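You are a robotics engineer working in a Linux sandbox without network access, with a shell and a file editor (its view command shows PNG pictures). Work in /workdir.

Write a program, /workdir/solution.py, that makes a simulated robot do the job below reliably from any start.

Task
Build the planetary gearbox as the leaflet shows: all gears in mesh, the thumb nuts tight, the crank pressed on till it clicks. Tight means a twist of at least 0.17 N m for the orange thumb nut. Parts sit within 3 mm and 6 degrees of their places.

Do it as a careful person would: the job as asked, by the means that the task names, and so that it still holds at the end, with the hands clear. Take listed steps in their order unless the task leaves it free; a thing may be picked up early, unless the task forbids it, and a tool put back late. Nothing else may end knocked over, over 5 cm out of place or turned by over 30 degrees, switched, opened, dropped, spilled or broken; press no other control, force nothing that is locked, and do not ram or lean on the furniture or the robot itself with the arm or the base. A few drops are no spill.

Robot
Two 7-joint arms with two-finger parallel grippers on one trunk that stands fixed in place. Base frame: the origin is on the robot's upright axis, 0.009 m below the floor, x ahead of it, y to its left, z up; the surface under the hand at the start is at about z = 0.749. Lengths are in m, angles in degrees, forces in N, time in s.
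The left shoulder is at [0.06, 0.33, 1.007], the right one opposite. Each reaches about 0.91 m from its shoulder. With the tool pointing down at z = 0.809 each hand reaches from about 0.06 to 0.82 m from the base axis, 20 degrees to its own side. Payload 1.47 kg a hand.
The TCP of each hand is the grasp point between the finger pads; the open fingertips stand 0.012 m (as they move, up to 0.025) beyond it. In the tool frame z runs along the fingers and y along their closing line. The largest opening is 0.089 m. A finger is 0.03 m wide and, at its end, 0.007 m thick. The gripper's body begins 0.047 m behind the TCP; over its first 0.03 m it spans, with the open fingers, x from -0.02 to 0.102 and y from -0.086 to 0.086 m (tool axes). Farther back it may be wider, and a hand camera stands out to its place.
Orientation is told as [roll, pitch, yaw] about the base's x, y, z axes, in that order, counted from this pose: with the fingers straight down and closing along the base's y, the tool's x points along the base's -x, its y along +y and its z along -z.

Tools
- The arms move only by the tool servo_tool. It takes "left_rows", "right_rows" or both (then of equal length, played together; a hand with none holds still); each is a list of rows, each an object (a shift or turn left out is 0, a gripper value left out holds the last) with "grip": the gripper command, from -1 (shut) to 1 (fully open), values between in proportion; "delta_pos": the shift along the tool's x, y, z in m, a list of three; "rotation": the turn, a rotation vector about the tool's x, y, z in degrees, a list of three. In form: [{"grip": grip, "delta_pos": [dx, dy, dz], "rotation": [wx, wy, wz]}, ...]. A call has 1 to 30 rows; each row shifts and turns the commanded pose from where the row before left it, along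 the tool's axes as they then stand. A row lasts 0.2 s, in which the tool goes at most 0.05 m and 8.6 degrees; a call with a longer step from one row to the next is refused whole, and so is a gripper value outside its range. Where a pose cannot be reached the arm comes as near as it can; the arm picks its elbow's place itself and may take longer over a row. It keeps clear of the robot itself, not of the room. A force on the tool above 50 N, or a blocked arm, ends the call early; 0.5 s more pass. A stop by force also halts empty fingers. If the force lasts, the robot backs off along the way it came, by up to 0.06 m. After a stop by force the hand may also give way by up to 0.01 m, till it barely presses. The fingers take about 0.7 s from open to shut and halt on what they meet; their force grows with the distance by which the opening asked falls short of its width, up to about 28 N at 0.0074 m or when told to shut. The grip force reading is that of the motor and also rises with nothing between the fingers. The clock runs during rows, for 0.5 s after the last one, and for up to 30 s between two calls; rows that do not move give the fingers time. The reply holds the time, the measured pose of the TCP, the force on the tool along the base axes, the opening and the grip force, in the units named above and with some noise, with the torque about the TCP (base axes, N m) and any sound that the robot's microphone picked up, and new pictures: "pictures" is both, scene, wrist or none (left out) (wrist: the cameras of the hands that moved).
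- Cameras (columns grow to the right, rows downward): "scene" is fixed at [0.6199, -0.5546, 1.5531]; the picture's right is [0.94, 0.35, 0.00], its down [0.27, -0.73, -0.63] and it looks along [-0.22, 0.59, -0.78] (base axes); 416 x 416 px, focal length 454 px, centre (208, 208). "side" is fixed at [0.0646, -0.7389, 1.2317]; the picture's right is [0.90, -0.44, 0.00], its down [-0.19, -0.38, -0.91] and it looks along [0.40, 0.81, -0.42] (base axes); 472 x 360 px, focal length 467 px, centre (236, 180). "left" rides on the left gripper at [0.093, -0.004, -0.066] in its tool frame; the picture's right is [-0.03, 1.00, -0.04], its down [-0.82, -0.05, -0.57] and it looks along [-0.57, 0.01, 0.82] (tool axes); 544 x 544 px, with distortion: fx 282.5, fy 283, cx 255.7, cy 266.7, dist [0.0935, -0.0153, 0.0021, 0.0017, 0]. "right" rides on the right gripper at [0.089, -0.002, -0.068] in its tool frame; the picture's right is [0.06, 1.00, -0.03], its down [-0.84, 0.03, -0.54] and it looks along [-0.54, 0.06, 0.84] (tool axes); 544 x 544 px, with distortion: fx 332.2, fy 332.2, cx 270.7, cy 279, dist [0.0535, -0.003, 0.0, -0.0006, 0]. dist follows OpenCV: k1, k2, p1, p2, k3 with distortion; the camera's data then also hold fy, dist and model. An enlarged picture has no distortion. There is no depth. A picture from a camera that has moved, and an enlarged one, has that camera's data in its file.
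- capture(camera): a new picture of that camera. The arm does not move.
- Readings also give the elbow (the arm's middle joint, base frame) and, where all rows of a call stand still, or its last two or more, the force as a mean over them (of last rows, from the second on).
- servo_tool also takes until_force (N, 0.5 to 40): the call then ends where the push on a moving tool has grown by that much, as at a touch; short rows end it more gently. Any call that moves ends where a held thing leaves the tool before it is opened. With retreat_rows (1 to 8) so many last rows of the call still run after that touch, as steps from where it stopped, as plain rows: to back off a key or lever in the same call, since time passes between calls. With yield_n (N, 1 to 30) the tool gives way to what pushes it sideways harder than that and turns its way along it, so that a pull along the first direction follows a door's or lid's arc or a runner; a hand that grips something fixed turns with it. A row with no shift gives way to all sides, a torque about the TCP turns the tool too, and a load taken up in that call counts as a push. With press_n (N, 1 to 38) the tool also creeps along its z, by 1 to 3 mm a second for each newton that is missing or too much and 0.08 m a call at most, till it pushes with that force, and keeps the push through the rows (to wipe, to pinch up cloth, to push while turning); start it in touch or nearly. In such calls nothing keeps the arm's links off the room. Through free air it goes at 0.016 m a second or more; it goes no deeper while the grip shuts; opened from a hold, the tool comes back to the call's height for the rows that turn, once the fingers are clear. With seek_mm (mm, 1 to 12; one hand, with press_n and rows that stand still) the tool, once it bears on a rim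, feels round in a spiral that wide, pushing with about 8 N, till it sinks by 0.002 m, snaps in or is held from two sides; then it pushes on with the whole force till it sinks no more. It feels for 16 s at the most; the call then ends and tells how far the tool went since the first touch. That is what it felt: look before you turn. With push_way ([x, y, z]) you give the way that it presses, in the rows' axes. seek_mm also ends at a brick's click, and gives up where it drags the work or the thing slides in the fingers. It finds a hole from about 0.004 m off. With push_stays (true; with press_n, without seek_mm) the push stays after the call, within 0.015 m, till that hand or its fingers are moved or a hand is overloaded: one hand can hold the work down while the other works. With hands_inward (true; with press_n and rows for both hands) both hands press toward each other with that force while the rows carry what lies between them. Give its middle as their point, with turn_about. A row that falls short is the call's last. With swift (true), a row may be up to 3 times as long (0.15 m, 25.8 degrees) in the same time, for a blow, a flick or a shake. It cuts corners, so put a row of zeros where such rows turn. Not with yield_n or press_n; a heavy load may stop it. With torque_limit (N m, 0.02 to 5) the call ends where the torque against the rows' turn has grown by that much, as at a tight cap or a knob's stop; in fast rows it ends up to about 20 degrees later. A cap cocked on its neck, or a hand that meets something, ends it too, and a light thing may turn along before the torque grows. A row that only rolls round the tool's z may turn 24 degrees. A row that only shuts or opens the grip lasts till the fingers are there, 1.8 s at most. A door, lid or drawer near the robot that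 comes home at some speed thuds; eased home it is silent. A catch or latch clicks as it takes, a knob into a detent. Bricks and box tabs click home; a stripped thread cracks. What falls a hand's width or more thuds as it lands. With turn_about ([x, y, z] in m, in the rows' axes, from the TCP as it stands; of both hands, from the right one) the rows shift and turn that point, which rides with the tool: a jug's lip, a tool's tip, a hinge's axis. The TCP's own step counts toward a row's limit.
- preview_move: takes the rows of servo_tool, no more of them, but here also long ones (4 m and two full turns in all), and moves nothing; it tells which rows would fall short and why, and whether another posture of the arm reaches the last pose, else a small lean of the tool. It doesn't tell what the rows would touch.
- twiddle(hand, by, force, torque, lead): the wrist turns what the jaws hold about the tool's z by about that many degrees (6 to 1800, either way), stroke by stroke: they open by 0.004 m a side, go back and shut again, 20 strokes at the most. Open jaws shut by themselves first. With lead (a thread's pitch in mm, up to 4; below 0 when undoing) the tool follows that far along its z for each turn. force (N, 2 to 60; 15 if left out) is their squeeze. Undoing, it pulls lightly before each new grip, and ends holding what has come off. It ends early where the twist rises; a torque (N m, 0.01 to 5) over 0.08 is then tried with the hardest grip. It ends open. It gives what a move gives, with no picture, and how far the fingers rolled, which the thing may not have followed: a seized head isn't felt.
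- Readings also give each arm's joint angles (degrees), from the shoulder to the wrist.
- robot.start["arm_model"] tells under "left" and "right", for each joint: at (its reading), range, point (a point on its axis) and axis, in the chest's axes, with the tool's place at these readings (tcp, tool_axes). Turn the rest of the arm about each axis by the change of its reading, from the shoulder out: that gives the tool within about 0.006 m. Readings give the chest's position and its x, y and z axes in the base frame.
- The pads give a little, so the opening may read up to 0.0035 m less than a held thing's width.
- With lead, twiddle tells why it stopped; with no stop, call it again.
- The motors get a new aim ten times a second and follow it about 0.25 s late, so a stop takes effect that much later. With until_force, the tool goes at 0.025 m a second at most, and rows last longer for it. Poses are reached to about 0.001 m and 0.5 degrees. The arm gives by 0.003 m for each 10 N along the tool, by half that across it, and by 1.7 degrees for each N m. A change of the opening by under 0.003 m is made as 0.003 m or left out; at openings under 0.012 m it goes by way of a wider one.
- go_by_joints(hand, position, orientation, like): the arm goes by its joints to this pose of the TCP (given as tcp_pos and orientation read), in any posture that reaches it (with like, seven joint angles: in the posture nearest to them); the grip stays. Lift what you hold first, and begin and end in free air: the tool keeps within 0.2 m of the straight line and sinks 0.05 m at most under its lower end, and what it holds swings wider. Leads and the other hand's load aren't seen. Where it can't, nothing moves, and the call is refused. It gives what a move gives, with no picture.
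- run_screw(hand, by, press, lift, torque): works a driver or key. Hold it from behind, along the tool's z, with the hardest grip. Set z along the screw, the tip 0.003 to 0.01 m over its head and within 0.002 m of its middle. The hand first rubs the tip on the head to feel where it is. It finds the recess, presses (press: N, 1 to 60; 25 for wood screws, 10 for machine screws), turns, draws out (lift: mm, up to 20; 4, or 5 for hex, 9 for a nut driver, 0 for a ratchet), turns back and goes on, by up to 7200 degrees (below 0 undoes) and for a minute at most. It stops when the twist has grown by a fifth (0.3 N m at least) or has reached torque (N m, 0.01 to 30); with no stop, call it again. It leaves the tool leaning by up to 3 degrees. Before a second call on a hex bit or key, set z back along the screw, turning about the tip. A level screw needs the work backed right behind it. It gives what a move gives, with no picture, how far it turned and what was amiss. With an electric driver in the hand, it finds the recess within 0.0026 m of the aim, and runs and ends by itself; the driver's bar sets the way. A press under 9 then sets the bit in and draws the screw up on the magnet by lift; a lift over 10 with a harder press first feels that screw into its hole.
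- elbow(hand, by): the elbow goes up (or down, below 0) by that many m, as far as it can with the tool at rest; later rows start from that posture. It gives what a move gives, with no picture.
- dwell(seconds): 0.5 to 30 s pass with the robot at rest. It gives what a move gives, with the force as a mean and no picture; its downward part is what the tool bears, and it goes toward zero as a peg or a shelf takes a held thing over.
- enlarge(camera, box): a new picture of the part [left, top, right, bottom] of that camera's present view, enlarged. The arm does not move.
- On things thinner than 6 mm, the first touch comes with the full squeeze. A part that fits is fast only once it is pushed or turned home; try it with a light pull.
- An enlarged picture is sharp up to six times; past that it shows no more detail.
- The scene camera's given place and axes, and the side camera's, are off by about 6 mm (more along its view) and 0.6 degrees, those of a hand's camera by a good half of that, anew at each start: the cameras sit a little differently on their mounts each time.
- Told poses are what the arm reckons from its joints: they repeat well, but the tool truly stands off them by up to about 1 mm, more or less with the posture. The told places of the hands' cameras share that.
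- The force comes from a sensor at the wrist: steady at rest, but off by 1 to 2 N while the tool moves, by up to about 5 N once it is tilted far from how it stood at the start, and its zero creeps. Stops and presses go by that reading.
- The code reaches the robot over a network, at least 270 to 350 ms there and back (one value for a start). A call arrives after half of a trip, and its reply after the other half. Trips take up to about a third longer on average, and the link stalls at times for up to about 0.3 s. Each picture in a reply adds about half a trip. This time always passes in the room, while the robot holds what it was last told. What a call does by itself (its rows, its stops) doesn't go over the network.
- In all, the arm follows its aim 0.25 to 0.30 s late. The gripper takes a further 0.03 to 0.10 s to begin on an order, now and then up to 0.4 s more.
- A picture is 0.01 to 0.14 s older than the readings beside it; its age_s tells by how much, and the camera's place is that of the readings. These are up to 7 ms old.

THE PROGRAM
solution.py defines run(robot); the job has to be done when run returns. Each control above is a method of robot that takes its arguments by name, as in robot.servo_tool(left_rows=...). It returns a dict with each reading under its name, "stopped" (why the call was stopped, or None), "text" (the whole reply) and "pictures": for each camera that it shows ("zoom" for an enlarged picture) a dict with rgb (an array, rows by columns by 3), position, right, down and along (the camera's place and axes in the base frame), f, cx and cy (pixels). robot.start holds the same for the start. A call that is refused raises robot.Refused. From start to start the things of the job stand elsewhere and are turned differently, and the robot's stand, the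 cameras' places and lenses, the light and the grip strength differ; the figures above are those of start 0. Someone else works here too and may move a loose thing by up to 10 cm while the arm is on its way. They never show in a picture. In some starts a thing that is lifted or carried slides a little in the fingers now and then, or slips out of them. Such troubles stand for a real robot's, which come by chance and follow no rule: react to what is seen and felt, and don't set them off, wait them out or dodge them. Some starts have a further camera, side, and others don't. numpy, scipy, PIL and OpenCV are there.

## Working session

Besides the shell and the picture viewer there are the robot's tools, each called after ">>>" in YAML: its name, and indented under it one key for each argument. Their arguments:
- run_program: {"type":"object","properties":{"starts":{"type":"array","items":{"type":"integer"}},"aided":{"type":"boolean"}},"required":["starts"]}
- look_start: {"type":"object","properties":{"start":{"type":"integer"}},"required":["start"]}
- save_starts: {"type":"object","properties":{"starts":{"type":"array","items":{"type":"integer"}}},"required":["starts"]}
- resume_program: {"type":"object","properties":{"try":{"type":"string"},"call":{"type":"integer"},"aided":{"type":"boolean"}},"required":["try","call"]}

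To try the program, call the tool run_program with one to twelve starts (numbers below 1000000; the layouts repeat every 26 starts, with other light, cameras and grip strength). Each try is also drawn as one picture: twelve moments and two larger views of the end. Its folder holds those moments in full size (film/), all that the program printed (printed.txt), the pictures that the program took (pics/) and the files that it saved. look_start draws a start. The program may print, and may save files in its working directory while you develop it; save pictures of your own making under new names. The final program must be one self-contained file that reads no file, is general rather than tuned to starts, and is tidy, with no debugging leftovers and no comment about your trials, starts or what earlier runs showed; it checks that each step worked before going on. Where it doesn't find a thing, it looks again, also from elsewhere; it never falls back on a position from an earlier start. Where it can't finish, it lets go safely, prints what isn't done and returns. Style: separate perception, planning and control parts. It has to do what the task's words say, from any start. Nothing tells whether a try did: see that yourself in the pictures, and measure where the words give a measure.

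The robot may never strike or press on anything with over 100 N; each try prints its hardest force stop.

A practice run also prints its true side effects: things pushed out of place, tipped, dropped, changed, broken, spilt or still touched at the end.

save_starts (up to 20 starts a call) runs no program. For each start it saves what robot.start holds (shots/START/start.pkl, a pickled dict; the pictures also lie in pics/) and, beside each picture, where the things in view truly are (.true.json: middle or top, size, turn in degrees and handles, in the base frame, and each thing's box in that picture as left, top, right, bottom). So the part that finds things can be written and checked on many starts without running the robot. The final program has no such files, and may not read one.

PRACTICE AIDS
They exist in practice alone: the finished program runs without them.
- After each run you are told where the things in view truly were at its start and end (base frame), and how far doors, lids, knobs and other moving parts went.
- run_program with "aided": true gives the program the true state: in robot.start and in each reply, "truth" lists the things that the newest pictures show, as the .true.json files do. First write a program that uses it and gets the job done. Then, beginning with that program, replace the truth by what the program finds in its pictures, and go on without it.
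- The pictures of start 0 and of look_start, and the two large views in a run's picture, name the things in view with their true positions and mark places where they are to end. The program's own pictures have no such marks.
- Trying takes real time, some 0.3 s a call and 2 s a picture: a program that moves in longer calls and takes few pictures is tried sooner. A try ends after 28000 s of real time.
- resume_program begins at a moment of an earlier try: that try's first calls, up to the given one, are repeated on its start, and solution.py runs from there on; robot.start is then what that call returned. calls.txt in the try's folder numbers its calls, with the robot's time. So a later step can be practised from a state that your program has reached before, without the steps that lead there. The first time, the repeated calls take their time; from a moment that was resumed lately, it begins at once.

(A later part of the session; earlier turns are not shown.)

```bash
cd /workdir && wc -l src/*.py && cat src/10_geometry.py src/20_models.py
```

```text
   116 src/10_geometry.py
   252 src/20_models.py
   257 src/30_fit.py
   259 src/40_survey.py
    73 src/50_reach.py
   251 src/60_plan.py
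   107 src/65_leaflet.py
   260 src/70_control.py
   238 src/75_scout.py
   266 src/80_job.py
  2079 total
"""Builds the planetary gearbox of the leaflet with a two-armed robot.

The file has five parts: geometry and the models of the parts, perception (pictures to poses), planning
(poses to grasps and paths), control (the arms) and the job itself (the leaflet's steps, each one checked).
Lengths are in metres and angles in degrees; only the models are written down in millimetres.
A pose is a 4 x 4 matrix, in the base frame unless its name says otherwise.
"""
import itertools
from collections import namedtuple
from functools import cached_property, lru_cache

import cv2
import numpy as np
from scipy.optimize import least_squares
from scipy.spatial import ConvexHull, cKDTree
from scipy.spatial.transform import Rotation

# ----------------------------------------------------------------------------------------------------------------
# Geometry
# ----------------------------------------------------------------------------------------------------------------

MM = 0.001
UP = np.array([0.0, 0.0, 1.0])
FINGERS_DOWN = np.diag([-1.0, 1.0, -1.0, 1.0])


def wrap(angle, period=360.0):
    return (angle + period / 2) % period - period / 2


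def length(vectors):
    return np.linalg.norm(vectors, axis=-1)


def unit(vectors):
    return vectors / np.maximum(length(vectors), 1e-12)[..., None]


def heading(vector):
    return np.degrees(np.arctan2(vector[..., 1], vector[..., 0]))


def toward(angle):
    """The level unit vector with this heading."""
    return np.array([np.cos(np.radians(angle)), np.sin(np.radians(angle)), 0.0])


def shift(vector):
    pose = np.eye(4)
    pose[:3, 3] = vector
    return pose


def turn(x=0.0, y=0.0, z=0.0):
    """The pose of a rotation vector."""
    pose = np.eye(4)
    pose[:3, :3] = cv2.Rodrigues(np.radians(np.array([x, y, z], float)))[0]
    return pose


def turn_of(pose):
    return Rotation.from_matrix(pose[:3, :3]).as_rotvec(degrees=True)


def inverse(pose):
    return np.linalg.inv(pose)


def apply(pose, points):
    return np.asarray(points) @ pose[:3, :3].T + pose[:3, 3]


def place_of(pose):
    return pose[..., :3, 3]


def placed(pose, point):
    """The pose with the same axes at another point."""
    return shift(point - place_of(pose)) @ pose


def raised(pose, height):
    return shift(height * UP) @ pose


def yaw_of(pose):
    return heading(pose[:3, 0])


def tilt_of(pose):
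    return np.degrees(np.arccos(np.clip(pose[..., 2, 2], -1, 1)))


def level(point, yaw=0.0):
    return shift(point) @ turn(z=yaw)


def swing(start, end):
    """The smallest rotation vector that takes one direction into another."""
    axis = np.cross(start, end)
    return unit(axis) * np.degrees(np.arctan2(length(axis), np.dot(start, end)))


def thinned(points, cell):
    return points[np.sort(np.unique(np.floor(points / cell), axis=0, return_index=True)[1])]


def box_corners(boxes):
    return np.array([corner for box in boxes for corner in itertools.product(*box.T)])


def distance_to_segment(points, start, end):
    share = np.clip((points - start) @ (end - start) / ((end - start) @ (end - start)), 0, 1)
    return length(points - start - share[:, None] * (end - start))


# ----------------------------------------------------------------------------------------------------------------
# Models: each thing is a set of convex solids and of circles on their faces; its origin is under its axis
# ----------------------------------------------------------------------------------------------------------------

PLAIN, RED, TEAL, YELLOW, WHITE = 'plain', 'red', 'teal', 'yellow', 'white'
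THIRDS = (0, 120, 240)
STUD_CIRCLE, PLANET_CIRCLE = 71, 36
PIN_TOP, STUD_TOP = 40, 75

# outward is 1 where the tint lies inside the circle, -1 where it lies around it; facing is 1 on a top face.
Circle = namedtuple('Circle', 'radius z tint outward facing at', defaults=(PLAIN, 1, 1, (0, 0)))


class Solid:
    def __init__(self, tint, corners_mm):
        self.tint = tint
        self.corners = np.array(corners_mm, float) * MM
        self.faces = np.unique(ConvexHull(self.corners).equations.round(7), axis=0)
        self.middle = self.corners.mean(axis=0)
        self.radius = length(self.corners - self.middle).max()


class Shape:
    """period is the turn about z after which the shape looks the same, 0 for a round one."""

    def __init__(self, name, tint, period, solids, circles=()):
        self.name, self.tint, self.period, self.solids, self.circles = name, tint, period, solids, circles
        self.corners = np.vstack([solid.corners for solid in solids])
        self.height = self.corners[:, 2].max()
        self.middle = (self.corners.min(axis=0) + self.corners.max(axis=0)) / 2 * (UP if period < 360 else 1)
        self.radius = length(self.corners - self.middle).max()
        self.footprint = length((self.corners - self.middle)[:, :2]).max()
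        self.middles = np.array([solid.middle for solid in solids])
        self.radii = np.array([solid.radius for solid in solids])

    @cached_property
    def cloud(self):
        """Points a few millimetres apart all over the shape."""
        points = [self.corners]
        for solid in self.solids:
            spans = zip(solid.corners.min(axis=0), solid.corners.max(axis=0))
            grid = np.array(list(itertools.product(*(np.linspace(*span, int(np.ptp(span) / (4 * MM)) + 3)
                                                     for span in spans))))
            walls = [np.c_[solid.corners[:, :2], np.full(len(solid.corners), z)] for z in np.unique(grid[:, 2])]
            grid = np.vstack([grid, *walls])
            depth = -(grid @ solid.faces[:, :3].T + solid.faces[:, 3]).max(axis=1)
            points.append(grid[(depth > -0.1 * MM) & (depth < 1 * MM)])
        return thinned(np.vstack(points), 2 * MM)


def polar(radius, angle):
    return radius * toward(angle)[:2]


def turned(tint, profile, at=(0, 0), facets=36):
    """A solid of revolution from (radius, z) pairs."""
    fuller = 1 + (np.pi / facets) ** 2 / 3
    return Solid(tint, [(*(at + polar(radius * fuller, angle)), z)
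                        for radius, z in profile for angle in np.arange(facets) * 360 / facets])


def spoke(tint, angle, corners):
    """A solid from (radius, half width, z) corners, mirrored about the ray at this angle."""
    return Solid(tint, [(*(polar(radius, angle) + polar(side * half, angle + 90)), z)
                        for radius, half, z in corners for side in (-1, 1)])


def bar(tint, angle, start, end, half, height):
    return spoke(tint, angle, [(radius, half, z) for radius in (start, end) for z in (0, height)])


def gear_body(tint, foot):
    flank = [(14.6, 1.75), (16.3, 2.1), (18, 1.8), (19.5, 1.1), (20.6, 0.4)]
    corners = [(radius, half, z) for radius, half in flank for z in (foot + 2, foot + 14)]
    corners += [(radius, half, z) for radius, half in ((14.6, 0.6), (20.6, 0.15)) for z in (foot, foot + 16)]
    return ([turned(tint, [(14.6, foot), (15, foot + 0.4), (15, foot + 15.6), (14.6, foot + 16)])]
            + [spoke(tint, angle, corners) for angle in range(0, 360, 30)])


def base_shape():
    studs = [polar(STUD_CIRCLE, angle) for angle in THIRDS]
    solids = [turned(PLAIN, [(84, 0), (84, 13.4), (83.4, 14)], facets=120),
              turned(PLAIN, [(3.8, 14), (3.8, PIN_TOP - 2), (2.6, PIN_TOP)], facets=24)]
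    solids += [turned(PLAIN, [(3, 14), (3, STUD_TOP - 1.7), (2, STUD_TOP)], at, 24) for at in studs]
    return Shape('gearbox base', PLAIN, 120, solids,
                 [Circle(2.6, PIN_TOP)] + [Circle(2, STUD_TOP, at=at) for at in studs])


def bearing_shape():
    circles = [Circle(radius, z, RED, outward, facing)
               for z, facing in ((6.7, 1), (0.3, -1)) for radius, outward in ((9.4, 1), (5.95, -1))]
    return Shape('bearing', RED, 0, [turned(PLAIN, [(10.6, 0), (11, 0.4), (11, 6.6), (10.6, 7)])], circles)


def carrier_shape():
    pins = [polar(PLANET_CIRCLE, angle) for angle in THIRDS]
    solids = [turned(WHITE, [(18, 0), (18, 9.4)])] + [bar(WHITE, angle, 0, 36, 10, 9.4) for angle in THIRDS]
    solids += [turned(WHITE, [(10, 0), (10, 9.4)], at) for at in pins]
    solids += [turned(WHITE, [(3.8, 9.4), (3.8, 16.9), (2.6, 18.9)], at, 24) for at in pins]
    return Shape('planet carrier', WHITE, 120, solids, [Circle(5.4, 9.4, WHITE, -1), Circle(12, 0, WHITE, -1, -1)])


def ring_shape():
    lugs = [polar(STUD_CIRCLE, angle) for angle in THIRDS]
    wall = [(radius, half, z) for radius, half in ((57.3, 5.1), (62.92, 5.52)) for z in (0, 24)]
    tooth = [(radius, half, z) for radius, half in ((57.4, 2.9), (51.8, 0.5)) for z in (2.8, 21.5)]
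    tooth += [(radius, half, z) for radius, half in ((57.4, 1), (51.8, 0.4)) for z in (0, 24)]
    solids = [spoke(TEAL, angle, corners) for angle in range(5, 360, 10) for corners in (wall, tooth)]
    solids += [bar(TEAL, angle, 60, STUD_CIRCLE, 9, 24) for angle in THIRDS]
    solids += [turned(TEAL, [(9, 0), (9, 24)], at) for at in lugs]
    return Shape('ring gear', TEAL, 120, solids, [Circle(3.4, 24, TEAL, -1, at=at) for at in lugs])


def planet_shape():
    return Shape('planet gear', YELLOW, 30, gear_body(YELLOW, 0) + [turned(YELLOW, [(9, 16), (9, 24.6), (8.6, 25)])],
                 [Circle(5.1, 25), Circle(11.4, 0, facing=-1)])


def sun_shape():
    solids = [turned(RED, [(8, 0), (8, 27.4), (7.6, 27.8)]),
              turned(PLAIN, [(3.8, 27.8), (3.8, 54.2), (2.6, 56.2)], facets=24)]
    return Shape('sun gear', RED, 30, gear_body(RED, 1.8) + solids, [Circle(2.6, 56.2)])


def spacer_shape():
    circles = [Circle(radius, z, PLAIN, 1, facing) for radius, z, facing in
               ((7.25, 18, 1), (4.4, 18, 1), (3.3, 17.1, 1), (7.25, 0, -1), (4.4, 0, -1), (3.3, 0.9, -1))]
    return Shape('spacer', WHITE, 0, [turned(PLAIN, [(7.1, 0), (7.5, 0.4), (7.5, 17.6), (7.1, 18)])], circles)


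def bridge_shape():
    ends = [polar(STUD_CIRCLE, angle) for angle in THIRDS]
    solids = [turned(TEAL, [(18, 0), (18, 9.2)])] + [bar(TEAL, angle, 0, STUD_CIRCLE, 9, 9.2) for angle in THIRDS]
    solids += [turned(TEAL, [(9, 0), (9, 9.2)], at) for at in ends]
    return Shape('bridge', TEAL, 120, solids, [Circle(11.2, 9.2)] + [Circle(3.4, 9.2, at=at) for at in ends])


def nut_shape():
    lobe = [(radius - inset, half, z) for radius, half in ((11.3, 3), (12.2, 1.3), (12.5, 0.4))
            for inset, z in ((1, 3), (0, 4), (0, 12), (1, 13))]
    solids = [turned(RED, [(7, 0), (7, 3)]), turned(RED, [(10.7, 3), (11.7, 4), (11.7, 12), (10.7, 13)])]
    return Shape('thumb nut', RED, 30, solids + [spoke(RED, angle, lobe) for angle in range(0, 360, 30)],
                 [Circle(5.45, 13, RED, -1)])


def crank_shape():
    solids = [turned(RED, [(9.6, 0), (10, 0.4), (10, 13.1), (9.2, 14.1)]), bar(RED, 0, 0, 38, 6, 9.1),
              turned(RED, [(7.5, 0), (7.5, 9.1), (6.05, 10.6)], (38, 0)),
              turned(RED, [(6.05, 10.6), (7.3, 27), (6.6, 28.7), (4.5, 30)], (38, 0))]
    return Shape('crank', RED, 360, solids, [Circle(5.1, 0, facing=-1)])


def tip_shape(name, radius, point):
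    """The end of a pin."""
    return Shape(name, PLAIN, 0, [turned(PLAIN, [(radius, 0), (radius, 12.1), (point, 14)], facets=24)],
                 [Circle(point, 14)])


PIN, STUD = tip_shape('pin', 3.8, 2.6), tip_shape('stud', 3, 2)
BASE, BEARING, CARRIER, RING, PLANET = base_shape(), bearing_shape(), carrier_shape(), ring_shape(), planet_shape()
SUN, SPACER, BRIDGE, NUT, CRANK = sun_shape(), spacer_shape(), bridge_shape(), nut_shape(), crank_shape()
KIT = {BASE: 1, BEARING: 5, CARRIER: 1, RING: 1, PLANET: 3, SUN: 1, SPACER: 3, BRIDGE: 1, NUT: 3, CRANK: 1}
TWO_FACED = (BEARING, SPACER)

# The turns about its own x by which a part can come to rest.
RESTS = {PLANET: (90, 142, 180), SUN: (90, 114), SPACER: (90,), NUT: (90, 180), CRANK: (90, -90),
         CARRIER: (180,), BEARING: (90,)}


def both_ways(*headings):
    return [toward(angle + half_turn) for half_turn in (0, 180) for angle in headings]


# Where the jaws can shut on a thing: the middle between them, the directions of their closing line, the width, and
# the span of heights that the pads may touch. A hold with a drawback serves only for moving a part about.
Hold = namedtuple('Hold', 'at lines width low high drawback', defaults=(0,))
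ANY_WAY, BETWEEN_TEETH, END_TO_END = both_ways(*range(0, 180, 15)), both_ways(*range(15, 180, 30)), (UP, -UP)
AXIS = (0, 0)
HOLDS = {
    BASE: [Hold(AXIS, ANY_WAY, 7.6, 20, 38)],
    BEARING: [Hold(AXIS, ANY_WAY, 22, 1.6, 7), Hold(AXIS, END_TO_END, 7, 3.5, 3.5, 1)],
    CARRIER: [Hold(polar(33, angle), both_ways(angle + 90), 20, 2, 9.4) for angle in THIRDS],
    RING: [Hold(polar(56.5, lug + angle), both_ways(lug + angle), 13, low, 24)
           for lug in THIRDS for angle in (30, 40, 60, 80, 90) for low in (12.5, 19)],
    PLANET: [Hold(AXIS, ANY_WAY, 18, 17.6, 25), Hold(AXIS, BETWEEN_TEETH, 40, 2, 14, 0.1),
             Hold(AXIS, END_TO_END, 25, 12.5, 12.5, 1)],
    SUN: [Hold(AXIS, ANY_WAY, 16, 19.8, 27.8), Hold(AXIS, BETWEEN_TEETH, 40, 2, 16, 0.1),
          Hold(AXIS, ANY_WAY, 7.6, 32, 52, 1)],
    SPACER: [Hold(AXIS, ANY_WAY, 15, 4, 18), Hold(AXIS, END_TO_END, 18, 9, 9, 1)],
    BRIDGE: [Hold(polar(34, angle), both_ways(angle + 90), 18, 1.8, 9.2) for angle in THIRDS],
    NUT: [Hold(AXIS, BETWEEN_TEETH, 24.3, 4, 12), Hold(AXIS, ANY_WAY, 24.6, 4, 12, 0.3),
          Hold(AXIS, END_TO_END, 13, 6.5, 6.5, 1)],
    CRANK: [Hold(AXIS, both_ways(90), 20, 3, 14), Hold((17.75, 0), both_ways(0), 55.5, 1.6, 14, 0.1),
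            Hold((38, 0), ANY_WAY, 14.2, 15, 28, 2), Hold(AXIS, END_TO_END, 14, 7, 7, 1)],
}

FULL_GAP, LETTING_GO = 0.089, 0.007


def fingertip(gap):
    """How far the fingertips stand beyond the TCP at this opening; they swing on 55 mm links."""
    return np.sqrt(0.055 ** 2 - (gap / 2 - 0.009) ** 2) - 0.0298


@lru_cache(maxsize=None)
def hand_boxes(gap):
    """The hand as boxes in the tool frame, each as its lowest and highest corner."""
    pad, tip = gap / 2 / MM, fingertip(gap) / MM
    finger = [((-15, pad, tip - 48), (15, pad + 7, tip)),
              ((-12, pad + 7, tip - 48), (12, pad + 14, tip - 12.5)),
              ((-13, pad + 2, tip - 56), (13, pad + 27, tip - 39)),
              ((-13, pad + 2, -70), (13, 63 + 0.55 * pad, tip - 56))]
    mirrored = [((x0, -y1, z0), (x1, -y0, z1)) for (x0, y0, z0), (x1, y1, z1) in finger]
    body = [((-22, -52, -78), (33, 52, -36)), ((-57, -52, -125), (40, 52, -78)),
            ((-42, -55, -200), (42, 55, -125)), ((33, -8, -125), (90, 8, -85)), ((72, -17, -102), (116, 17, -58))]
    return np.array(finger + mirrored + body) * MM


@lru_cache(maxsize=None)
def hand_shape(gap_mm):
    return Shape('hand', PLAIN, 360, [Solid(PLAIN, box_corners([box]) / MM) for box in hand_boxes(gap_mm * MM)[:9]])


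class Part:
    """A thing as last seen. Once it is built in, host is the thing that it rides on."""

    def __init__(self, shape, pose):
        self.shape, self.pose, self.host = shape, pose, None

    @property
    def middle(self):
        return apply(self.pose, self.shape.middle)

    @property
    def cloud(self):
        return apply(self.pose, self.shape.cloud)

    @property
    def bottom(self):
        return apply(self.pose, self.shape.corners)[:, 2].min()

    @property
    def upright(self):
        return tilt_of(self.pose) < 25


def lying(shape, tilt):
    """The pose of a shape that rests on the plane z = 0 with this tilt, its middle over the origin."""
    pose = turn(x=tilt) @ turn(z=15 if tilt and shape.period == 30 else 0) @ shift(-shape.middle)
    return raised(pose, -apply(pose, shape.corners)[:, 2].min())
```

```bash
cd /workdir && cat src/30_fit.py src/40_survey.py
```

```text
# ----------------------------------------------------------------------------------------------------------------
# Perception: fitting a model's outline to the edges in a picture
# ----------------------------------------------------------------------------------------------------------------

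Outline = namedtuple('Outline', 'points normals tints')
Fit = namedtuple('Fit', 'pose score')


class View:
    """A picture without distortion. camera is its pose; hand is the gripper as it stands in the picture."""

    def __init__(self, rgb, camera, focal, centre, hand):
        self.camera, self.focal, self.centre, self.hand = camera, focal, np.asarray(centre) - 0.5, hand
        self.rgb = cv2.GaussianBlur(np.asarray(rgb, np.float32), (0, 0), 0.8)
        self.size = np.array(self.rgb.shape[1::-1])

    @property
    def eye(self):
        return place_of(self.camera)

    def local(self, points):
        return (points - self.eye) @ self.camera[:3, :3]

    def project(self, points):
        local = self.local(points)
        return self.centre + self.focal * local[..., :2] / np.maximum(local[..., 2:], 1e-6)

    def rays(self, pixels):
        return unit(np.c_[(pixels - self.centre) / self.focal, np.ones(len(pixels))] @ self.camera[:3, :3].T)

    def pixel_size(self, points):
        return np.maximum(self.local(points)[..., 2], 0.02) / self.focal

    def frames(self, points, margin=3):
        pixels = self.project(points)
        return np.all((pixels > margin) & (pixels < self.size - 1 - margin), axis=-1)


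def tint_strength(rgb, tint):
    red, green, blue = rgb[..., 0], rgb[..., 1], rgb[..., 2]
    if tint == RED:
        return (red - green - 0.6 * np.abs(green - blue)) / (red + green + 20) * 1.5
    if tint == TEAL:
        return (np.minimum(green, 1.3 * blue) - red) / (red + green + 20)
    if tint == YELLOW:
        return (np.minimum(green, red) - blue - np.maximum(0.7 * red - green, 0)) / (green + blue + 20)
    return np.log((rgb.min(axis=-1) if tint == WHITE else rgb.mean(axis=-1)) + 15)


def hidden(eye, points, things, tints=None, slack=1.2 * MM):
    """Which points lie behind one of the things, or, given their tints, before a solid of the same colour."""
    result = np.zeros(len(points), bool)
    distances = length(points - eye)
    for thing in things:
        origin = apply(inverse(thing.pose), eye)
        rays = unit(points - eye) @ thing.pose[:3, :3]
        offsets = thing.shape.middles - origin
        near = (offsets ** 2).sum(axis=1) - (rays @ offsets.T) ** 2 < thing.shape.radii ** 2
        for index in np.flatnonzero(near.any(axis=0)):
            solid, which = thing.shape.solids[index], np.flatnonzero(near[:, index] & ~result)
            slope = rays[which] @ solid.faces[:, :3].T + 1e-12
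            reach = -(solid.faces[:, :3] @ origin + solid.faces[:, 3]) / slope
            enter = np.where(slope < 0, reach, 0).max(axis=1)
            matters = enter < distances[which] - slack
            if tints is not None and solid.tint != PLAIN:
                matters |= tints[which] == solid.tint
            result[which] = matters & (enter < np.where(slope > 0, reach, np.inf).min(axis=1))
    return result


def silhouette(view, shape, pose, spacing):
    starts, ends, tints = [], [], []
    for solid in shape.solids:
        corners = apply(pose, solid.corners)
        order = cv2.convexHull(view.project(corners).astype(np.float32), returnPoints=False)[:, 0]
        starts.append(corners[order])
        ends.append(corners[np.r_[order[1:], order[0]]])
        tints += [solid.tint] * len(order)
    starts, ends = np.vstack(starts), np.vstack(ends)
    walked = np.r_[0, np.cumsum(length(ends - starts))]
    stations = np.arange(spacing / 2, walked[-1], spacing)
    edge = np.searchsorted(walked, stations) - 1
    share = (stations - walked[edge]) / np.diff(walked)[edge]
    along = unit(view.project(ends[edge]) - view.project(starts[edge]))
    return Outline(starts[edge] + (ends - starts)[edge] * share[:, None], along[:, ::-1] * [1, -1],
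                   np.array(tints)[edge])


def circle_outline(view, circle, pose, spacing):
    angles = np.linspace(0, 2 * np.pi, max(12, int(2 * np.pi * circle.radius * MM / spacing)), endpoint=False)
    radial = np.c_[np.cos(angles), np.sin(angles), 0 * angles]
    points = apply(pose, (radial * circle.radius + [*circle.at, circle.z]) * MM)
    pixels = view.project(points)
    along = unit(np.roll(pixels, -1, axis=0) - np.roll(pixels, 1, axis=0))
    seen = unit(view.eye - points) @ pose[:3, 2] * circle.facing > 0.2
    normals = along[:, ::-1] * [-1, 1] * circle.outward * circle.facing
    return Outline(points[seen], normals[seen], np.full(seen.sum(), circle.tint))


def outline(view, shape, pose, others=(), coarseness=1.0):
    """The points of a shape's outline that the view should show, with their outward normals in the picture."""
    eye, pixel = view.eye, view.pixel_size(apply(pose, shape.middle))
    spacing = coarseness * max(1.5 * pixel, 0.3 * MM + shape.radius / 70)
    things = [view.hand, Part(shape, pose), *others]
    rim = silhouette(view, shape, pose, spacing)
    beside = rim.points + max(1.5 * pixel, 0.3 * MM) * rim.normals @ view.camera[:3, :2].T
    pieces = [rim] + [circle_outline(view, circle, pose, spacing) for circle in shape.circles]
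    points, normals, tints = (np.concatenate(column) for column in zip(*pieces))
    covered = np.r_[hidden(eye, beside, things, rim.tints), hidden(eye, points[len(beside):], things, slack=2 * MM)]
    keep = view.frames(points) & ~covered
    return Outline(points[keep], normals[keep], tints[keep])


def search(view, shape, guesses, radius, others=()):
    """The guessed poses, each slid level by up to radius to where it suits the picture best; the best first."""
    pixel = view.pixel_size(apply(guesses[0], shape.middle))
    shrink = max(1.0, (0.25 * MM + max(shape.radius / 120, radius / 60)) / pixel)
    small = cv2.resize(view.rgb, None, fx=1 / shrink, fy=1 / shrink, interpolation=cv2.INTER_AREA)
    span = int(np.ceil(radius / pixel / shrink))
    windows, fits = {}, []
    for tint in {piece.tint for piece in (*shape.solids, *shape.circles)}:
        strength = cv2.GaussianBlur(tint_strength(small, tint), (0, 0), 0.8)
        fall = -np.dstack(np.gradient(strength)[::-1])
        fall /= length(fall)[..., None] + 0.03
        fall = np.pad(fall, ((span + 1, span + 1), (span + 1, span + 1), (0, 0)))
        windows[tint] = np.lib.stride_tricks.sliding_window_view(fall, (2 * span + 1,) * 2, axis=(0, 1))
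    for pose in guesses:
        edges = outline(view, shape, pose, others, coarseness=2)
        cells = np.round((view.project(edges.points) + 0.5) / shrink + 0.5).astype(int)
        total = np.zeros((2 * span + 1,) * 2)
        for tint, window in windows.items():
            mine = edges.tints == tint
            match = np.einsum('nkij,nk->nij', window[cells[mine, 1], cells[mine, 0]],
                              edges.normals[mine].astype(np.float32))
            total += (np.abs(match) if tint == PLAIN else np.maximum(match, -0.5 * match * (tint == WHITE))).sum(0)
        row, column = np.unravel_index(total.argmax(), total.shape)
        middle = apply(pose, shape.middle)
        ray = view.rays(view.project(middle[None]) + shrink * np.array([column - span, row - span]))[0]
        moved = view.eye + ray * (middle[2] - view.camera[2, 3]) / min(ray[2], -0.05)
        fits.append(Fit(shift(moved - middle) @ pose if total.any() else pose, total.max() / (len(cells) + 10)))
    return sorted(fits, key=lambda fit: -fit.score)


def edge_profiles(view, edges, span):
    """How strong an edge of the right colour lies at each pixel step along each outline point's normal."""
    steps = np.arange(-span - 3, span + 4)
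    lines = view.project(edges.points)[:, None] + edges.normals[:, None] * steps[:, None]
    across = edges.normals[:, None, ::-1] * [1, -1]
    colours = sum(cv2.remap(view.rgb, (lines + side * across).astype(np.float32), None, cv2.INTER_LINEAR,
                            borderMode=cv2.BORDER_REPLICATE) for side in (-1, 0, 1)) / 3
    inner, outer = colours[:, 2:-4], colours[:, 4:-2]
    profiles = length(inner - outer) / (colours.mean(axis=(1, 2))[:, None] + 25)
    for tint in set(edges.tints) - {PLAIN}:
        mine = edges.tints == tint
        strength = tint_strength(colours[mine], tint)
        fall = strength[:, 1:-5] - strength[:, 5:-1]
        profiles[mine] *= np.clip(fall / 0.12, 0.4 if tint == WHITE else 0.0, 1.0)
    return profiles


def nearest_edges(profiles, expected, width):
    """For each profile the place and strength of its best peak near the expected step."""
    before, here, after = profiles[:, :-2], profiles[:, 1:-1], profiles[:, 2:]
    steps = np.arange(here.shape[1]) - here.shape[1] // 2
    places = steps + np.clip((after - before) / (2 * (2 * here - before - after) + 1e-9), -0.5, 0.5)
    peaks = np.where((here >= before) & (here > after), here, 0)
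    best = (peaks / (peaks + 0.3) * np.exp(-0.5 * ((places - expected[:, None]) / width) ** 2)).argmax(axis=1)
    rows = np.arange(len(best))
    return places[rows, best], peaks[rows, best]


def refine(views, shape, pose, spread, prior=None, axes=None, others=(), radius=1.5 * MM):
    """Pulls a pose onto the edges in the views. spread is how far it may differ from the prior: three shifts and
    three turns, along and about axes. The score is the share of the outline that then lies on an edge."""
    prior = pose if prior is None else prior
    axes = np.eye(3) if axes is None else axes
    spread = np.r_[spread[:3], np.radians(spread[3:])] + 1e-7
    score = 0.0
    for radii in ((radius, radius, radius / 2), (radius / 2, 0.4 * MM, 0.25 * MM, 0.25 * MM)):
        sights = []
        for view in views:
            edges = outline(view, shape, pose, others)
            if len(edges.points) >= 12:
                pixel = view.pixel_size(apply(pose, shape.middle))
                profiles = edge_profiles(view, edges, int(2 * radii[0] / pixel) + 4)
                sights.append((view, apply(inverse(pose), edges.points), edges, pixel, profiles))
        if not sights:
            return Fit(pose, 0.0)
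        for width in radii:
            middle = apply(pose, shape.middle)
            drift = np.r_[(middle - apply(prior, shape.middle)) @ axes,
                          np.radians(turn_of(pose @ inverse(prior))) @ axes]
            rows, wanted, matched = [np.diag(1 / spread)], [-drift / spread], []
            for view, model, edges, pixel, profiles in sights:
                points = apply(pose, model)
                now = ((view.project(points) - view.project(edges.points)) * edges.normals).sum(axis=1)
                tolerance = max(width / pixel, 1.0)
                found, strength = nearest_edges(profiles, now, tolerance)
                miss = found - now
                local = view.local(points)
                pull = np.c_[edges.normals, -(edges.normals * local[:, :2]).sum(axis=1) / local[:, 2]]
                pull = pull * (view.focal / local[:, 2:]) @ view.camera[:3, :3].T
                trust = strength ** 2 / (strength ** 2 + 0.08 ** 2) / (1 + (2 * miss / tolerance) ** 2) ** 2
                weight = np.sqrt(trust * min(1.0, 60 / len(miss))) / max(0.4, 0.1 * MM / pixel)
                rows.append(np.c_[pull @ axes, np.cross(points - middle, pull) @ axes] * weight[:, None])
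                wanted.append(miss * weight)
                matched.append((strength > 0.05) & (np.abs(miss) < max(0.9, 0.3 * MM / pixel)))
            step = np.linalg.lstsq(np.vstack(rows), np.concatenate(wanted), rcond=None)[0]
            pose = shift(middle + axes @ step[:3]) @ turn(*np.degrees(axes @ step[3:])) @ shift(-middle) @ pose
            score = np.concatenate(matched).mean()
    return Fit(pose, score)


def resting(height_spread, tilt_spread=0.0):
    """The spread of a thing that rests on something level."""
    return np.array([0.05, 0.05, height_spread, tilt_spread, tilt_spread, 30])


def all_turns(shape, pose):
    """The pose turned about the upright through its middle, in steps that divide the pitch of any teeth."""
    period = shape.period if abs(pose[2, 2]) > 0.99 else 360
    middle = apply(pose, shape.middle)
    return [shift(middle) @ turn(z=angle) @ shift(-middle) @ pose
            for angle in np.arange(0, max(period, 1), 10 / 3 if shape.radius > 0.06 else 7.5)]


def all_attitudes(shape, middle):
    """Poses of a shape round a point, turned every way that it could fall; a wide part doesn't turn over."""
    wide = shape.radius > 0.04
    step, poses = 9 if wide else 18, []
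    for tilt in range(0, (36 if wide else 90 if shape in TWO_FACED else 180) + 1, step):
        sides = np.linspace(0, 360, max(1, round(360 / step * np.sin(np.radians(tilt)))), endpoint=False)
        spins = range(0, max(shape.period, 1), 20 if shape is CRANK else 5 if wide else 10)
        poses += [shift(middle) @ turn(*tilt * toward(side)) @ turn(z=spin) @ shift(-shape.middle)
                  for side, spin in itertools.product(sides, spins)]
    return poses


def right_way_up(shape, pose):
    """The pose, turned over if it points down and the shape is the same at both ends."""
    turned_over = pose @ shift(2 * shape.middle) @ turn(x=180)
    return turned_over if shape in TWO_FACED and pose[2, 2] < 0 else pose


def nearest_alike(shape, pose, earlier):
    """Of the poses in which the shape looks the same, the one nearest to an earlier pose."""
    turned_by = yaw_of(inverse(earlier) @ pose)
    return pose @ turn(z=(wrap(turned_by, shape.period) if shape.period else 0) - turned_by)


def locate(view, shape, guesses, radius, spread, others=()):
    """The best fit of a shape within radius of any of the guessed poses."""
    rough = search(view, shape, guesses, radius, others)
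    return max((refine([view], shape, fit.pose, spread, others=others) for fit in rough[:2]),
               key=lambda fit: fit.score)


# ----------------------------------------------------------------------------------------------------------------
# Perception: the bench as a whole
# ----------------------------------------------------------------------------------------------------------------

BENCH_LOW, BENCH_HIGH = np.array([0.12, -0.86, 0.70]), np.array([1.14, 0.86, 1.08])
CELL = 1.5 * MM
CONTRAST = {RED: 0.08, TEAL: 0.12, YELLOW: 0.15, WHITE: 0.2}

Patch = namedtuple('Patch', 'tint middle radius')


def cover(view, things):
    """The pixels that the things cover."""
    mask = np.zeros(view.rgb.shape[:2], np.uint8)
    for thing in things:
        for solid in thing.shape.solids:
            pixels = np.clip(view.project(apply(thing.pose, solid.corners)), -5000, 5000)
            cv2.fillConvexPoly(mask, cv2.convexHull(pixels.astype(np.int32)), 1)
    return mask


def hand_mask(view):
    return cv2.dilate(cover(view, [view.hand]), np.ones((25, 25))) > 0


def stereo_points(first, second):
    """Points on whatever has a pattern, from two views that were taken side by side."""
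    left, right = (first, second) if first.local(second.eye)[0] > 0 else (second, first)
    baseline = right.eye - left.eye
    down = unit(np.cross(left.camera[:3, 2], baseline))
    axes = np.c_[unit(baseline), down, np.cross(unit(baseline), down)]
    lens = np.array([[left.focal, 0, left.centre[0]], [0, left.focal, left.centre[1]], [0, 0, 1]])
    greys, masks, margin = [], [], 128
    for view in (left, right):
        warp = lens @ axes.T @ view.camera[:3, :3] @ inverse(lens)
        grey = cv2.warpPerspective(np.sqrt(255 * view.rgb.mean(axis=2)), warp, tuple(view.size),
                                   borderMode=cv2.BORDER_REPLICATE)
        greys.append(np.pad(grey.round().astype(np.uint8), ((0, 0), (margin, 0))))
        masks.append(hand_mask(view))
    matcher = cv2.StereoSGBM_create(0, margin, 7, P1=300, P2=1500, disp12MaxDiff=1, preFilterCap=31,
                                    uniquenessRatio=20, speckleWindowSize=300, speckleRange=1)
    disparity = matcher.compute(*greys)[:, margin:] / 16
    rows, columns = np.indices(disparity.shape, dtype=np.float32)
    sources = (columns - disparity).astype(np.float32)
    slopes = [cv2.Sobel(grey[:, margin:], cv2.CV_32F, 1, 0) for grey in greys]
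    mine, other = slopes[0], cv2.remap(slopes[1] * ~masks[1], sources, rows, cv2.INTER_LINEAR)
    likeness = 2 * cv2.blur(mine * other, (11, 11)) / (cv2.blur(mine ** 2 + other ** 2, (11, 11)) + 20)
    good = (disparity > 8) & (sources > 3) & (likeness > 0.85) & (np.abs(mine) > 16) & ~masks[0]
    local = np.c_[columns[good], rows[good], np.ones(good.sum())] @ inverse(lens).T
    points = left.eye + local * (left.focal * length(baseline) / disparity[good, None]) @ axes.T
    return points[np.all((points > BENCH_LOW) & (points < BENCH_HIGH), axis=1)]


def commonest_height(points):
    counts, edges = np.histogram(points[:, 2], np.arange(BENCH_LOW[2], BENCH_LOW[2] + 0.1, 2 * MM))
    return edges[np.convolve(counts, np.hanning(9), 'same').argmax()]


class PlanView:
    """A view redrawn as seen from straight above the bench."""

    def __init__(self, view, table):
        xs, ys = (np.arange(BENCH_LOW[axis], BENCH_HIGH[axis], CELL) for axis in (0, 1))
        self.view = view
        self.points = np.stack(np.broadcast_arrays(xs[:, None], ys[None], table + 10 * MM), axis=-1)
        self.pixels = view.project(self.points).astype(np.float32)
        self.rgb = cv2.remap(view.rgb, self.pixels, None, cv2.INTER_LINEAR, borderMode=cv2.BORDER_REFLECT)

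    def open_cells(self, known):
        """The cells that are in view and covered neither by the hand nor by one of the known things."""
        covered = cv2.dilate(cover(self.view, known), np.ones((9, 9))) | hand_mask(self.view)
        return cv2.remap(1 - covered, self.pixels, None, cv2.INTER_NEAREST)

    def dark_disc(self, radius, seen):
        """Where a disc of this radius is most evenly darker than what lies round it, if anywhere."""
        light = cv2.GaussianBlur(tint_strength(self.rgb, PLAIN), (0, 0), 1)
        light[seen == 0], votes = np.nan, 0.0
        for angle in range(0, 360, 10):
            inner, outer = (np.roll(light, -np.round(polar(radius + step, angle) / CELL).astype(int), (0, 1))
                            for step in (-8 * MM, 14 * MM))
            votes = votes + np.nan_to_num(np.clip((outer - inner) / 0.3, -1, 1)) / 36
        votes = cv2.GaussianBlur(votes, (0, 0), 2)
        best = np.unravel_index(votes.argmax(), votes.shape)
        return [Patch(PLAIN, self.points[best], radius)] if votes[best] > 0.35 else []

    def tinted(self, tint, seen):
        """The patches that have clearly more of a tint than what lies round them."""
        strength = tint_strength(self.rgb, tint)
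        offset = 3 if tint == WHITE else -1
        background = cv2.medianBlur(np.uint8(np.clip((strength - offset) * 90, 0, 255)), 71) / 90 + offset
        mask = seen & (strength - background > CONTRAST[tint])
        if tint == WHITE:
            mask &= tint_strength(self.rgb, PLAIN) - strength < 0.2
        mask = cv2.morphologyEx(mask, cv2.MORPH_CLOSE, np.ones((3, 3)))
        contours = cv2.findContours(mask, cv2.RETR_EXTERNAL, cv2.CHAIN_APPROX_SIMPLE)[0]
        circles = [cv2.minEnclosingCircle(contour) for contour in contours
                   if cv2.contourArea(cv2.convexHull(contour)) * CELL ** 2 > 40 * MM ** 2]
        return [Patch(tint, self.points[round(row), round(column)], radius * CELL)
                for (column, row), radius in circles]

    def patches(self, tint, known):
        seen = self.open_cells(known)
        return self.dark_disc(BASE.footprint, seen) if tint == PLAIN else self.tinted(tint, seen)


def could_be(patch, shape):
    return patch.tint == shape.tint and 0.55 * shape.footprint < patch.radius < 2.2 * shape.radius


def identify(view, patch, shapes, floor, tumbled, others=()):
    """Which of the shapes suits a patch best, and its fit. A tumbled part may lie any way up."""
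    fits = []
    for shape in shapes:
        for tilt in (0, *(RESTS.get(shape, ()) if tumbled or shape is CRANK else ())):
            guesses = all_turns(shape, shift([*patch.middle[:2], floor]) @ lying(shape, tilt))
            radius = abs(patch.radius - shape.footprint) + 0.2 * shape.radius + 8 * MM
            fits.append((shape, locate(view, shape, guesses, radius, resting(4 * MM, 5 if tilt else 0), others)))
    return max(fits, key=lambda pair: pair[1].score)


def likely_places(views, shape, known, base):
    """Points over the base at which all views show a shape's tint where no known part accounts for it."""
    grid = np.mgrid[-0.11:0.11:2 * MM, -0.11:0.11:2 * MM, 2 * MM:0.11:2 * MM].reshape(3, -1).T
    grid, votes = place_of(base.pose) + grid[length(grid[:, :2]) < 0.11], 0.0
    for view in views:
        strength, explained = tint_strength(view.rgb, shape.tint), 0
        for part in sorted(known, key=lambda part: part.bottom):
            explained = np.where(cover(view, [part]), part.shape.tint == shape.tint, explained)
        fresh = strength > np.median(strength[cover(view, [base]) > 0]) + 2 * CONTRAST[shape.tint]
        fresh &= (cv2.dilate(np.uint8(explained), np.ones((7, 7))) == 0) & ~hand_mask(view)
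        density = cv2.GaussianBlur(np.float32(fresh), (0, 0), 0.5 * shape.radius / view.pixel_size(base.middle))
        columns, rows = np.clip(view.project(grid).round().astype(int), 0, view.size - 1).T
        votes = votes + np.sqrt(density[rows, columns])
    for _ in range(3):
        best = grid[votes.argmax()]
        yield best
        votes[length(grid - best) < min(1.5 * shape.radius, 0.025)] = 0


def fit_freely(views, shape, guesses, others):
    """The best fit to all views of a shape that may lie any way, starting from the guesses that suit each view."""
    spread, fits = np.array([0.02, 0.02, 0.02, 30, 30, 30]), []
    for view in views:
        for rough in search(view, shape, guesses, 0.3 * shape.radius + 3 * MM, others)[:4]:
            fits.append(refine(views, shape, rough.pose, spread, others=others, radius=4 * MM))
    fits.sort(key=lambda fit: -fit.score)
    return max((refine(views, shape, fit.pose, spread, others=others) for fit in fits[:3]), key=lambda fit: fit.score)


def calibrate(views, points):
    """The camera's error on its mount, and the true place of one point that each view has measured."""
    seen = np.array([view.local(point) for view, point in zip(views, points)])

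    def misses(values):
        error = shift(values[:3] * MM) @ turn(*values[3:6])
        off = np.array([apply(inverse(view.camera @ error), values[6:] * MM) for view in views]) - seen
        in_depth = unit(seen) * (off * unit(seen)).sum(axis=1)[:, None]
        return np.r_[(off - 0.85 * in_depth).ravel() / (0.15 * MM), values[:3] / 5, values[3:6] / 0.5]

    values = least_squares(misses, np.r_[np.zeros(6), np.mean(points, axis=0) / MM]).x
    values = least_squares(misses, values, loss='soft_l1').x
    return shift(values[:3] * MM) @ turn(*values[3:6]), values[6:] * MM, np.std(misses(values))


class Bench:
    """What is known of the bench: its height, the things of the kit, and points on everything else."""

    def __init__(self):
        self.table = None
        self.parts = []
        self.clutter = np.empty((0, 3))
        self.extent = None
        self.last_seen = []

    @property
    def base(self):
        return self.all(BASE)[0]

    @property
    def landmark(self):
        """The part that shows best how the gearbox stands."""
        return (self.fitted(BRIDGE) + self.fitted(RING) + [self.base])[0]

    def all(self, shape):
        return [part for part in self.parts if part.shape is shape]

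    def fitted(self, shape):
        return [part for part in self.parts if part.host and part.shape is shape]

    def loose(self, shape):
        return [part for part in self.all(shape) if not part.host]

    def missing(self):
        return [shape for shape, count in KIT.items() if len(self.all(shape)) < count]

    def near(self, point, radius, but=None):
        return [part for part in self.parts
                if part is not but and length((part.middle - point)[:2]) < radius + part.shape.radius]

    def left_over(self):
        counts = {shape: count - len(self.fitted(shape)) for shape, count in KIT.items() if shape is not BASE}
        return ', '.join(f'{count} x {shape.name}' for shape, count in counts.items() if count)

    def is_astray(self, part):
        """Whether a loose part lies on the gearbox or leans on it."""
        return part is not self.base and length((part.cloud - self.base.middle)[:, :2]).min() < BASE.footprint - 2 * MM

    def margin(self, points):
        """How far points lie inside the area over which the kit was laid out."""
        return -(points[..., :2] @ self.extent[:, :2].T + self.extent[:, 2]).max(axis=-1)

    def is_screened(self, eye, point):
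        """Whether the clutter stands at a point or between it and the eye."""
        return distance_to_segment(self.clutter, eye, point).min(initial=1) < 12 * MM

    def add(self, part):
        """Takes note of a part unless another is known in its place. Tells whether it is new."""
        if any(length(other.middle - part.middle) < 0.8 * min(part.shape.height, 15 * MM)
               for other in self.parts if other.shape.tint == part.shape.tint):
            return False
        self.parts.append(part)
        return True

    def lose(self, part, point):
        """Takes note that a part has to be looked for. The base can't go far and is measured anew anyway."""
        if part is not self.base:
            self.parts.remove(part)
            self.last_seen.append(np.r_[point[:2], self.table])

    def settle(self, part, seat):
        """Takes note that a part is built in. It sits on its pin, so its place tells where its host now stands."""
        self.put(seat.host, shift((place_of(part.pose) - seat.point) * [1, 1, 0]) @ seat.host.pose)
        part.pose, part.host = level(seat.point, yaw_of(part.pose)), seat.host

    def put(self, part, pose):
        """Gives a part a new pose, and with it all that rides on it."""
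        for rider in self.parts:
            if rider.host is part:
                self.put(rider, pose @ inverse(part.pose) @ rider.pose)
        part.pose = pose

    def set_table(self, height):
        for part in self.parts:
            part.pose = raised(part.pose, height - self.table)
        self.table = height

    def take_stock(self, points):
        """Keeps the points that belong to no part as clutter, and the area over which the parts lie as safe ground."""
        clouds = np.vstack([part.cloud for part in self.parts])
        self.extent = ConvexHull(clouds[:, :2]).equations
        points = points[points[:, 2] > self.table + 15 * MM]
        points = points[cKDTree(clouds * [1, 1, 0.5]).query(points * [1, 1, 0.5])[0] > 22 * MM]
        crowd = cKDTree(points)
        tops = thinned(points, 10 * MM)
        tops = tops[crowd.query_ball_point(tops, 12 * MM, return_length=True) > 25]
        columns = np.vstack([tops - depth * UP for depth in np.arange(0, 0.35, 0.02)])
        self.clutter = thinned(columns[columns[:, 2] > self.table], 15 * MM)
```

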